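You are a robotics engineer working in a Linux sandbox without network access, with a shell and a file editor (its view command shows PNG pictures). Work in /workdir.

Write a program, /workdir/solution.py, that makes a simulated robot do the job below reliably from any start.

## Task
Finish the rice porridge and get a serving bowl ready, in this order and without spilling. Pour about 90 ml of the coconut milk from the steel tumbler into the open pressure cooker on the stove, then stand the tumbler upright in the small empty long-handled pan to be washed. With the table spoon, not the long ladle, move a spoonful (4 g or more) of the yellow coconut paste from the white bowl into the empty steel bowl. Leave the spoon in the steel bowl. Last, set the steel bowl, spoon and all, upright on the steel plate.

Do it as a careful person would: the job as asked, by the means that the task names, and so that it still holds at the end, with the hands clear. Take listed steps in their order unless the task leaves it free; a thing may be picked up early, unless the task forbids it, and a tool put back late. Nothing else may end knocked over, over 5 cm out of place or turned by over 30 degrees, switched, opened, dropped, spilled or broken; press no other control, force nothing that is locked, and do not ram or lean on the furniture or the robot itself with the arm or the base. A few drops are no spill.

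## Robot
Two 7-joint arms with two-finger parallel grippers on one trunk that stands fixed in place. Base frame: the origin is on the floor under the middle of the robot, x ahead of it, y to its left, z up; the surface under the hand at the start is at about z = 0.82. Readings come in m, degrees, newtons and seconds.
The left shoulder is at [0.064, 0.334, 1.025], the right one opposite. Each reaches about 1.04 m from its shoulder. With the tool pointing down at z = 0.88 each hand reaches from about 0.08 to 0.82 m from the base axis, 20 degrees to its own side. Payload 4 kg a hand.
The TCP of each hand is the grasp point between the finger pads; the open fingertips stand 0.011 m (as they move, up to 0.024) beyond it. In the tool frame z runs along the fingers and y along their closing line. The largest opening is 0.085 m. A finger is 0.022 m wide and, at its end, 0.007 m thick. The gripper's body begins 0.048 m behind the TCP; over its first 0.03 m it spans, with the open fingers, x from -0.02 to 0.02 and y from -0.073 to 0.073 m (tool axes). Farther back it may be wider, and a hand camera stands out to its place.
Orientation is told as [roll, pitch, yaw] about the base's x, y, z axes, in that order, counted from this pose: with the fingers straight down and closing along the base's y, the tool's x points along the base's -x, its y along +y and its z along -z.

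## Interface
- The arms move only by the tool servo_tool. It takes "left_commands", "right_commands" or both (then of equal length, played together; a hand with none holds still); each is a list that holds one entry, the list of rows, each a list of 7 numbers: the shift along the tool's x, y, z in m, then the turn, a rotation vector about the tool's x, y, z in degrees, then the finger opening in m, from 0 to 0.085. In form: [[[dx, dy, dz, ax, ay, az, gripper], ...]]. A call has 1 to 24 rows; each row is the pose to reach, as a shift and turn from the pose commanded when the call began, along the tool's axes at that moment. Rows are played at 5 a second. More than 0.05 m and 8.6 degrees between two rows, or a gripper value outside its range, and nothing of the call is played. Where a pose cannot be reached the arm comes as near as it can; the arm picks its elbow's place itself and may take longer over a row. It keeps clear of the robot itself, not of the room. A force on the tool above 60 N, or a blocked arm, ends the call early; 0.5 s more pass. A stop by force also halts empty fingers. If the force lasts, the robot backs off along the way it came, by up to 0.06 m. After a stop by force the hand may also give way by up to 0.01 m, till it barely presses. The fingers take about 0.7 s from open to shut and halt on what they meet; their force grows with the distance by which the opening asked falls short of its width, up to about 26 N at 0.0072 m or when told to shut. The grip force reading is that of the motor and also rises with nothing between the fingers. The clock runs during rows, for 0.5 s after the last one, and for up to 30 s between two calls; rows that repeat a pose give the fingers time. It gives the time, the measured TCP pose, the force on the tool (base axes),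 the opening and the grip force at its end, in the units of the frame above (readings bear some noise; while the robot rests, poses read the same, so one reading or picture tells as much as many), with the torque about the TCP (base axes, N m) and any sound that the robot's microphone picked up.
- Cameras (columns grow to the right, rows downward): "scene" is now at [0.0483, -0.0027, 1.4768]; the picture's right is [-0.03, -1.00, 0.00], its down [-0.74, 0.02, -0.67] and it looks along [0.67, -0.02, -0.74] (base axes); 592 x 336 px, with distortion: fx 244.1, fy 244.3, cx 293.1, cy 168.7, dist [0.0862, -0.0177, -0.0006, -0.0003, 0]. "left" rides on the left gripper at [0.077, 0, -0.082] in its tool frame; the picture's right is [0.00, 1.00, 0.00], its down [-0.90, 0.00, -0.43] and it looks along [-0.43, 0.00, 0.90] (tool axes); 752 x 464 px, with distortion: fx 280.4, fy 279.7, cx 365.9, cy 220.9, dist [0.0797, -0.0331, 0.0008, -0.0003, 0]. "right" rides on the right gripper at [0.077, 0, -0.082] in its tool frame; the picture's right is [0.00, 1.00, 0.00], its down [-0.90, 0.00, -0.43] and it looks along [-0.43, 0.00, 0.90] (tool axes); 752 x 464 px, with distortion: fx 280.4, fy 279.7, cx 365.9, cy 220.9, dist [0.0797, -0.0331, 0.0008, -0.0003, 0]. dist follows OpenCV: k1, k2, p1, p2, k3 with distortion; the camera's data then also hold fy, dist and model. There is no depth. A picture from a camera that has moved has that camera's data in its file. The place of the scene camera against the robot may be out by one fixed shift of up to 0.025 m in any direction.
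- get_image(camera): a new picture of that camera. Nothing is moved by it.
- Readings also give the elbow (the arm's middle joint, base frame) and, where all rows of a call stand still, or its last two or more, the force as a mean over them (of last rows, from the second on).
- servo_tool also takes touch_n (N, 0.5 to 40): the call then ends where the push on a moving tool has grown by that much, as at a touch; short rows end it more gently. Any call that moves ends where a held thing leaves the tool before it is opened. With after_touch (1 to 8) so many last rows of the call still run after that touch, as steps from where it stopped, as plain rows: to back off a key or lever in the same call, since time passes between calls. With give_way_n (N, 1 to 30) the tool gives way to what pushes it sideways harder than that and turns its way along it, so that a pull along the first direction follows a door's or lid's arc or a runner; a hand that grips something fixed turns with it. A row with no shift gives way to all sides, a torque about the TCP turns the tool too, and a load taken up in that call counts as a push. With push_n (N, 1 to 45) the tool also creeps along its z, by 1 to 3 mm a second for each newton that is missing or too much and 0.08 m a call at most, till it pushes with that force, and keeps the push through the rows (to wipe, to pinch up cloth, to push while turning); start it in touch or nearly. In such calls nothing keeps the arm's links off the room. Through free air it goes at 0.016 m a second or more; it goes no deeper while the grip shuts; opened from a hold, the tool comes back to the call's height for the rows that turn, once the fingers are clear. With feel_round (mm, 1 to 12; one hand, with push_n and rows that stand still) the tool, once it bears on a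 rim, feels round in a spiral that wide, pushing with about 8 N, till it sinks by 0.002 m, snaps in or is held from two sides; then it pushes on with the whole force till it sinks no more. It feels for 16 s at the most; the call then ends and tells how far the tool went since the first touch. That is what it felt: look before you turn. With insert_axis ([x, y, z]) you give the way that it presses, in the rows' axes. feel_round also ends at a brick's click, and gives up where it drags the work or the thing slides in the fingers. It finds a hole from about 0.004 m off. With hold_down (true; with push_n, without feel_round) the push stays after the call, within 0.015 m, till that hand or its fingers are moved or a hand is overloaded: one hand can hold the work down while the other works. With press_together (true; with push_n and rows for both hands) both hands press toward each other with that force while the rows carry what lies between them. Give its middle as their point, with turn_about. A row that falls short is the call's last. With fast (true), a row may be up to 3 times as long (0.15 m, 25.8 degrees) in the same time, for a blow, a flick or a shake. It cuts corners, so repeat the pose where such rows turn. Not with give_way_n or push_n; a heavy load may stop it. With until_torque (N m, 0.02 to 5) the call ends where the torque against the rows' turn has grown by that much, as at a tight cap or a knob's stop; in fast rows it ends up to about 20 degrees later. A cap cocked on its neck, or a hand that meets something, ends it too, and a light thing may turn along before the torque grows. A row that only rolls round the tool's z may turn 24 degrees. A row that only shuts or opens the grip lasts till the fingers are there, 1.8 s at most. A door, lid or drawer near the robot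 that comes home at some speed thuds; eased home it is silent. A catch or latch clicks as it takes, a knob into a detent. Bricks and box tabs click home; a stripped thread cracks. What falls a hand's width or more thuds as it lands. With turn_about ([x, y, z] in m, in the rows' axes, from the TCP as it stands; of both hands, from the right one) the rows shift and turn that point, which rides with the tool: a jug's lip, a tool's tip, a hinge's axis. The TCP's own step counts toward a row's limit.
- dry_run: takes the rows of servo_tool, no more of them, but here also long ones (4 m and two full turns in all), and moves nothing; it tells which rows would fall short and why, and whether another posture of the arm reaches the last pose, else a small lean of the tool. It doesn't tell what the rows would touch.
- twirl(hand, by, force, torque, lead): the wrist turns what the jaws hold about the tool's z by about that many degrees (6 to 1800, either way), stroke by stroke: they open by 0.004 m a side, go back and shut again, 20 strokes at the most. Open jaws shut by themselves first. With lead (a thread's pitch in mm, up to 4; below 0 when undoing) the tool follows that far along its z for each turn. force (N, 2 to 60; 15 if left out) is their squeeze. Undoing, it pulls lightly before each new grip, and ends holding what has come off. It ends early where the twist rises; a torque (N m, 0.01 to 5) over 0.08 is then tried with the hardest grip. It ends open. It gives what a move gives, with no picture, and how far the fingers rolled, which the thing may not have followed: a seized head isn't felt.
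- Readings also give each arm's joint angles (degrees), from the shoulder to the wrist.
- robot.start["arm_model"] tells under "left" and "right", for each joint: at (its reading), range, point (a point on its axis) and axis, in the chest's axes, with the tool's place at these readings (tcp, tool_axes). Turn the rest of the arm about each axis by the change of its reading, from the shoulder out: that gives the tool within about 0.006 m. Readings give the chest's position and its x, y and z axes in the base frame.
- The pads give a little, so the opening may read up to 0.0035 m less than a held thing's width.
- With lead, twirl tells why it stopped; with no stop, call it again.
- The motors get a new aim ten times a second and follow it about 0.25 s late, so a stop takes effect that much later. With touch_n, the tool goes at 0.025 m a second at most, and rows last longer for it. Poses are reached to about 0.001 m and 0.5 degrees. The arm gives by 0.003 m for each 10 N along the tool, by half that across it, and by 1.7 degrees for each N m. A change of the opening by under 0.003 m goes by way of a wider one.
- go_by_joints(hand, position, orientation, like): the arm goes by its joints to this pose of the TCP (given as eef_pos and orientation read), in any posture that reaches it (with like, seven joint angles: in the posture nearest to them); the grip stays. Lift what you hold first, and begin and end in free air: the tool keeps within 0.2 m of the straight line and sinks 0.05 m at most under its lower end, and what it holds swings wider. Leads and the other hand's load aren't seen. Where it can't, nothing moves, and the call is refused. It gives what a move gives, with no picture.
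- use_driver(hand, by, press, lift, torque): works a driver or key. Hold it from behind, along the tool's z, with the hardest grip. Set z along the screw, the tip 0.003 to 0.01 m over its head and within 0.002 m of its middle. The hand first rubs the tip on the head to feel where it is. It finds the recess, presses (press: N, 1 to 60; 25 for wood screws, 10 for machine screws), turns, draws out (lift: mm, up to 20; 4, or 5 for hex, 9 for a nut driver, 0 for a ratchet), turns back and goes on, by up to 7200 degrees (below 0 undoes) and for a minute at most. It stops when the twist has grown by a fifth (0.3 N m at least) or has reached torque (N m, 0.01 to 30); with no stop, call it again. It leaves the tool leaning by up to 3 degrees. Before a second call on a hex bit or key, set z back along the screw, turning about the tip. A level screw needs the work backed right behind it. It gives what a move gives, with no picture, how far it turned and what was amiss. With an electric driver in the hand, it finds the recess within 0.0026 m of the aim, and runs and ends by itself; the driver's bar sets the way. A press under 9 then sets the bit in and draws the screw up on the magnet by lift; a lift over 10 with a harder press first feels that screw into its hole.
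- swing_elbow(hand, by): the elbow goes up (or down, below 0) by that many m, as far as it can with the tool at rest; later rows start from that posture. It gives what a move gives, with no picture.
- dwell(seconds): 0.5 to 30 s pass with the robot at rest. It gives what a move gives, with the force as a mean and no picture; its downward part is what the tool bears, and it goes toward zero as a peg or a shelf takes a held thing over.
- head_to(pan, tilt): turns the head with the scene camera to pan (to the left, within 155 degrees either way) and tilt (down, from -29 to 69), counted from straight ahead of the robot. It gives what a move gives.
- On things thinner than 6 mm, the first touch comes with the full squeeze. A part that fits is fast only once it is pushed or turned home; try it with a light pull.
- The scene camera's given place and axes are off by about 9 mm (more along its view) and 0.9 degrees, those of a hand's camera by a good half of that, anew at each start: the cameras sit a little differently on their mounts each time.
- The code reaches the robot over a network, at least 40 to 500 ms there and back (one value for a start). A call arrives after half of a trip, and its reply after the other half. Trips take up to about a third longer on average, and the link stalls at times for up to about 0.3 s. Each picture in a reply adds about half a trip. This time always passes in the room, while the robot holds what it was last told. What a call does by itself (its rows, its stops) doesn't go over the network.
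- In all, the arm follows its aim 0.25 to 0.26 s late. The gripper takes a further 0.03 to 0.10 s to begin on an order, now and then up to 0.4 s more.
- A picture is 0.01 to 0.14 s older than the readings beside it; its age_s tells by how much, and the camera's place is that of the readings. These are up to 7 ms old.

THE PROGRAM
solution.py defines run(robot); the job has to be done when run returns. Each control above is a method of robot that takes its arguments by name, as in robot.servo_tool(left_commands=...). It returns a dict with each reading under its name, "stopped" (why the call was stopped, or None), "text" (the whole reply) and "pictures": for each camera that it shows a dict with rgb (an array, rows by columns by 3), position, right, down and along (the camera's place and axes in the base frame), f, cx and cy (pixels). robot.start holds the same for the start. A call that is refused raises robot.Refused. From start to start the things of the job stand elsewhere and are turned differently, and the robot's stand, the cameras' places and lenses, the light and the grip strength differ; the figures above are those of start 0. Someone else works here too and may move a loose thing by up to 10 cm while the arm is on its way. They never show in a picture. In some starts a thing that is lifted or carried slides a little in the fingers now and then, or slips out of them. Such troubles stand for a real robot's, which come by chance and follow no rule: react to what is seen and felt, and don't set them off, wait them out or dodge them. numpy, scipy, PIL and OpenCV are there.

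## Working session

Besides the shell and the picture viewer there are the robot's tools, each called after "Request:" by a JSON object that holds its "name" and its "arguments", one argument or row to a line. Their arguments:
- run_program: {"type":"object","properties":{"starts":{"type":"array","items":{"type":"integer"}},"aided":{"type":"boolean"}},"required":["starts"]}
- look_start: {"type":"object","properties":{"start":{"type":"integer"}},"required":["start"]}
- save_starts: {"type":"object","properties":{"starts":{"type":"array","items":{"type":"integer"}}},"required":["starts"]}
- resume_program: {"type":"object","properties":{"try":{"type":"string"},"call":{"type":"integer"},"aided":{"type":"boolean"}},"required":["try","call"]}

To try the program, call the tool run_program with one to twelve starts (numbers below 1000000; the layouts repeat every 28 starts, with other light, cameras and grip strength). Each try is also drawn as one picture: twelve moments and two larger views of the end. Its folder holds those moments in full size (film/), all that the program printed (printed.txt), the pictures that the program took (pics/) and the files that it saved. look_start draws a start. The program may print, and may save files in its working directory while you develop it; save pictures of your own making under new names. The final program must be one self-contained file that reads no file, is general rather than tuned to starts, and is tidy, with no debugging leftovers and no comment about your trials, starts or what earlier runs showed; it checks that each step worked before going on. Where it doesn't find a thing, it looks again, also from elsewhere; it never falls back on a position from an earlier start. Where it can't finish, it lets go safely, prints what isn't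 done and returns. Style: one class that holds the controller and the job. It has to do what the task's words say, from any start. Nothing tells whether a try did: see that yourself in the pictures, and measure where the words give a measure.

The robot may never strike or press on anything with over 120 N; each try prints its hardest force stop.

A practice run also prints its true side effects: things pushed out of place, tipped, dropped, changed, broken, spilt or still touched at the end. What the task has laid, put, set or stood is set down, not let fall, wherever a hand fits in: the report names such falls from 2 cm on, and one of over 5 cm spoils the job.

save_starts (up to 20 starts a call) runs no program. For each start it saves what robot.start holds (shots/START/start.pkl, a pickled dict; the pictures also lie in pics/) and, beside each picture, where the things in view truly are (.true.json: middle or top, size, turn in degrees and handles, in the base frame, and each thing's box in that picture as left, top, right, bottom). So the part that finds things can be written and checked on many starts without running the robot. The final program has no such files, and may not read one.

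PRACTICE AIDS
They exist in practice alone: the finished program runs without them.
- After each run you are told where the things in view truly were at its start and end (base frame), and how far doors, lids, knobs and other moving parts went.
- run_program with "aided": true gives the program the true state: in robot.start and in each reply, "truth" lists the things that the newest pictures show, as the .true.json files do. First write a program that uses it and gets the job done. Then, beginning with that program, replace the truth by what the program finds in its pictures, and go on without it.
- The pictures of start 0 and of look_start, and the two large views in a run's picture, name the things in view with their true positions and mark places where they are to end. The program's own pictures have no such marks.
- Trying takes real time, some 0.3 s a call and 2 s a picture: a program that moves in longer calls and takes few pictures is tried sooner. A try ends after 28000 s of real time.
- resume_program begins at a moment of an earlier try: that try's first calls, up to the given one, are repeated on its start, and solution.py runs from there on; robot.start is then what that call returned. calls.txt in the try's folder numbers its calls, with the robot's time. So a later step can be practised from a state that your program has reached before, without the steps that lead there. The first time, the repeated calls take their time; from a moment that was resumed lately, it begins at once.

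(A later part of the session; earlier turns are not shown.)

View /workdir/out/d.png

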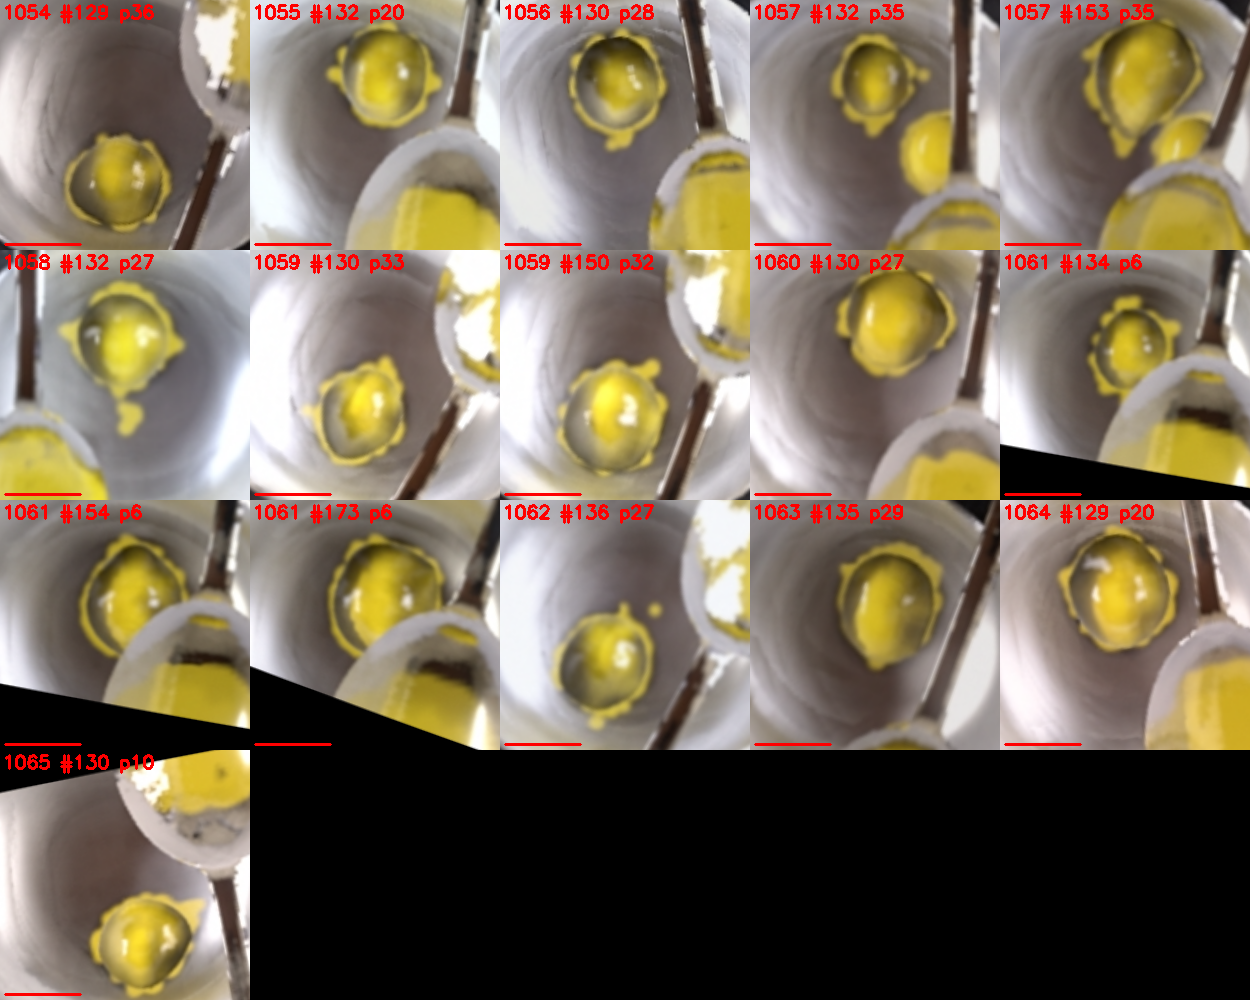

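View /workdir/out/a.png

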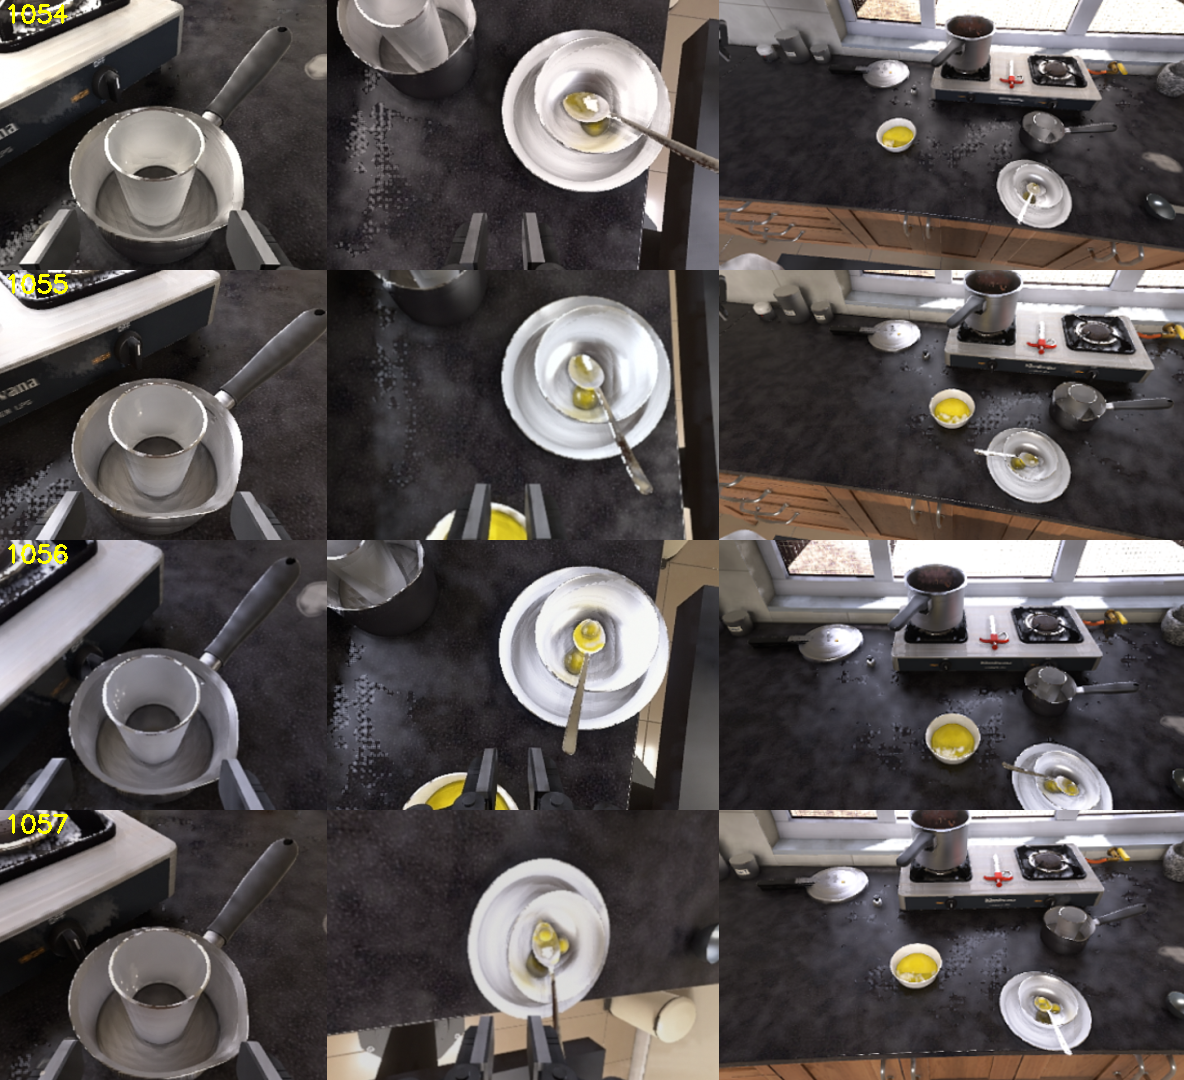

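View /workdir/out/b.png

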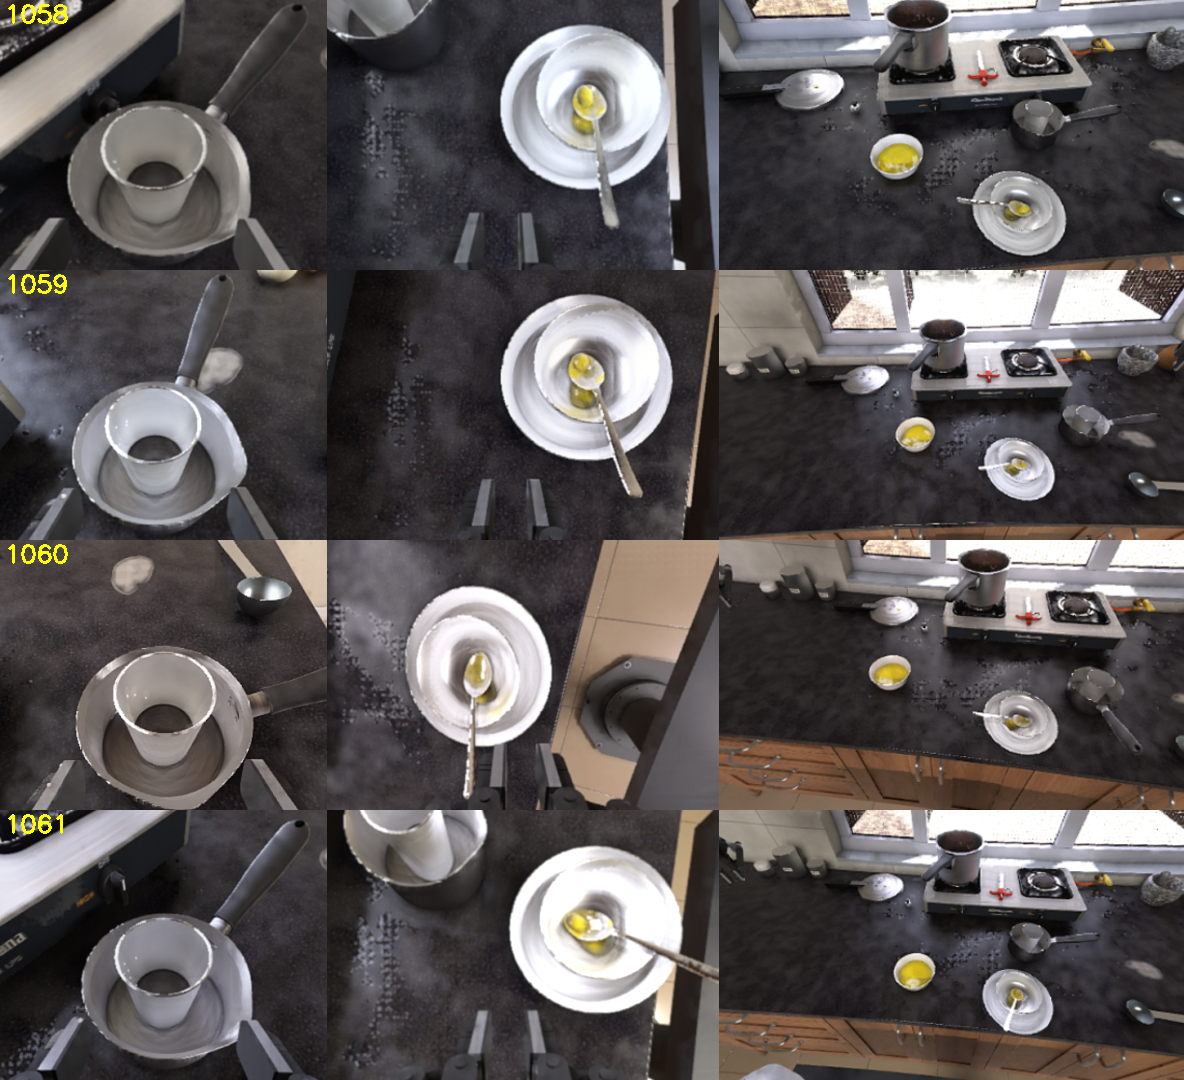

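View /workdir/out/c.png

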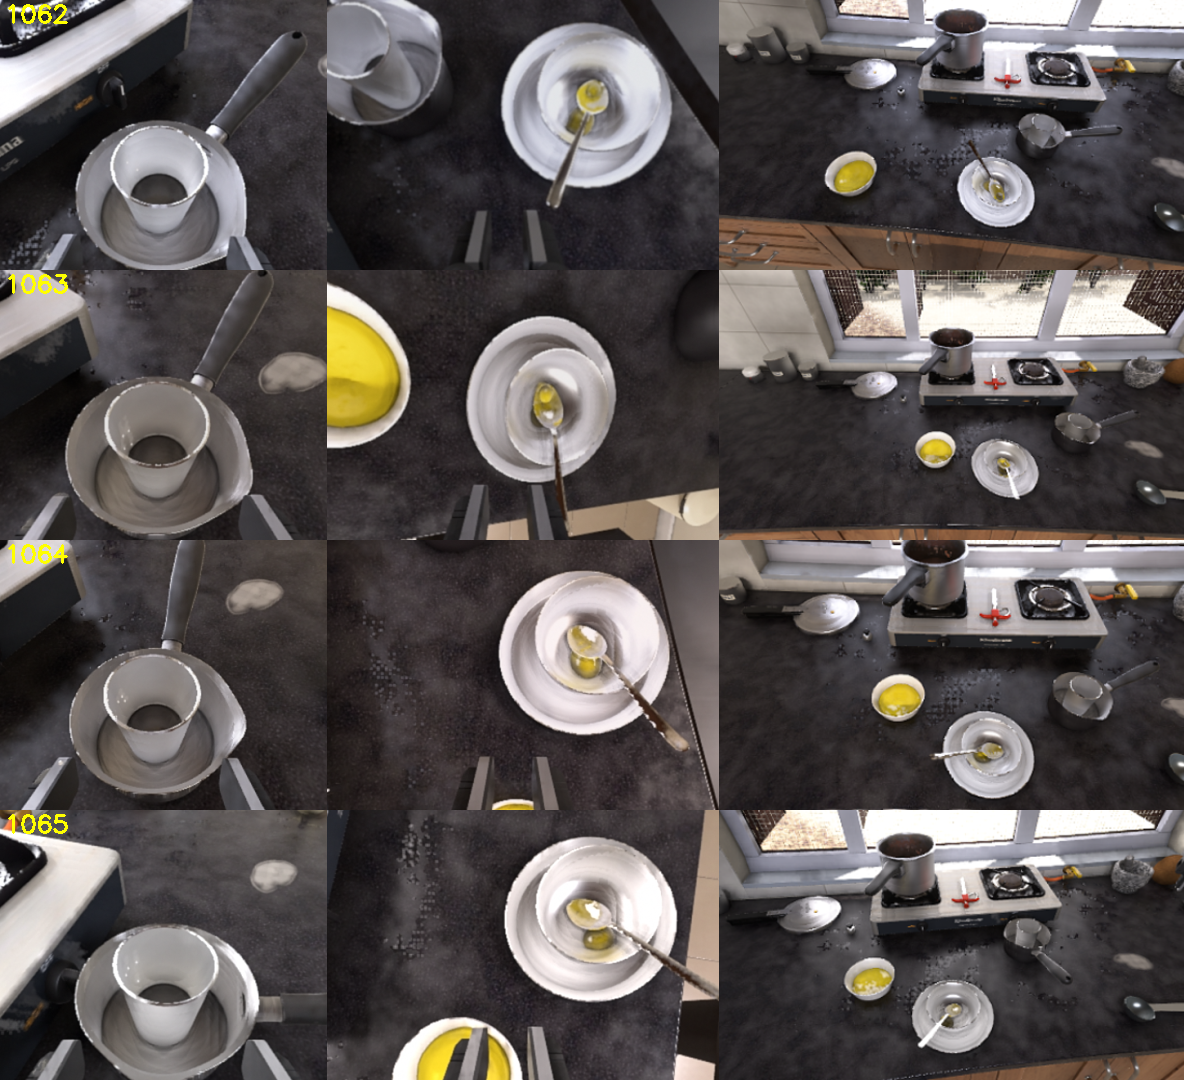

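```bash
cd /workdir; cmp solution.py runs/047_start1065/solution.py && echo "identical to the tested file"; grep -n -E "open\(|pickle|truth|imwrite|self\.seen|TODO|debug|start [0-9]|trial" solution.py; grep -n -E "^(import|from|class|def run)" solution.py; grep -n "print(" solution.py; python3 -m py_compile solution.py && echo compiles; cat runs/047_start*/printed.txt | sort | uniq -c
```

```text
identical to the tested file
6:import heapq
7:import itertools
8:from types import SimpleNamespace
10:import cv2
11:import numpy as np
12:from numpy.linalg import inv, norm
13:from scipy.optimize import brentq, least_squares
14:from scipy.spatial.transform import Rotation
380:class Cook:
1069:def run(robot):
933:                print(f"Poured {MILK_ML + keep - self.milk:.0f} ml of coconut milk.")
968:                print(f"Moved about {grams:.0f} g of coconut paste.")
1045:            print(f"Trouble: {trouble}.")
1064:                print("Not done: " + "; ".join(name for name, _ in steps[number:]) + ".")
1066:        print("The job is done.")
compiles
      1 Moved about 10 g of coconut paste.
      1 Moved about 12 g of coconut paste.
      1 Moved about 5 g of coconut paste.
      4 Moved about 6 g of coconut paste.
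      3 Moved about 7 g of coconut paste.
      2 Moved about 9 g of coconut paste.
      1 Poured 87 ml of coconut milk.
      2 Poured 88 ml of coconut milk.
      2 Poured 89 ml of coconut milk.
      2 Poured 90 ml of coconut milk.
      1 Poured 91 ml of coconut milk.
      2 Poured 92 ml of coconut milk.
      1 Poured 93 ml of coconut milk.
      1 Poured 97 ml of coconut milk.
     12 The job is done.
```

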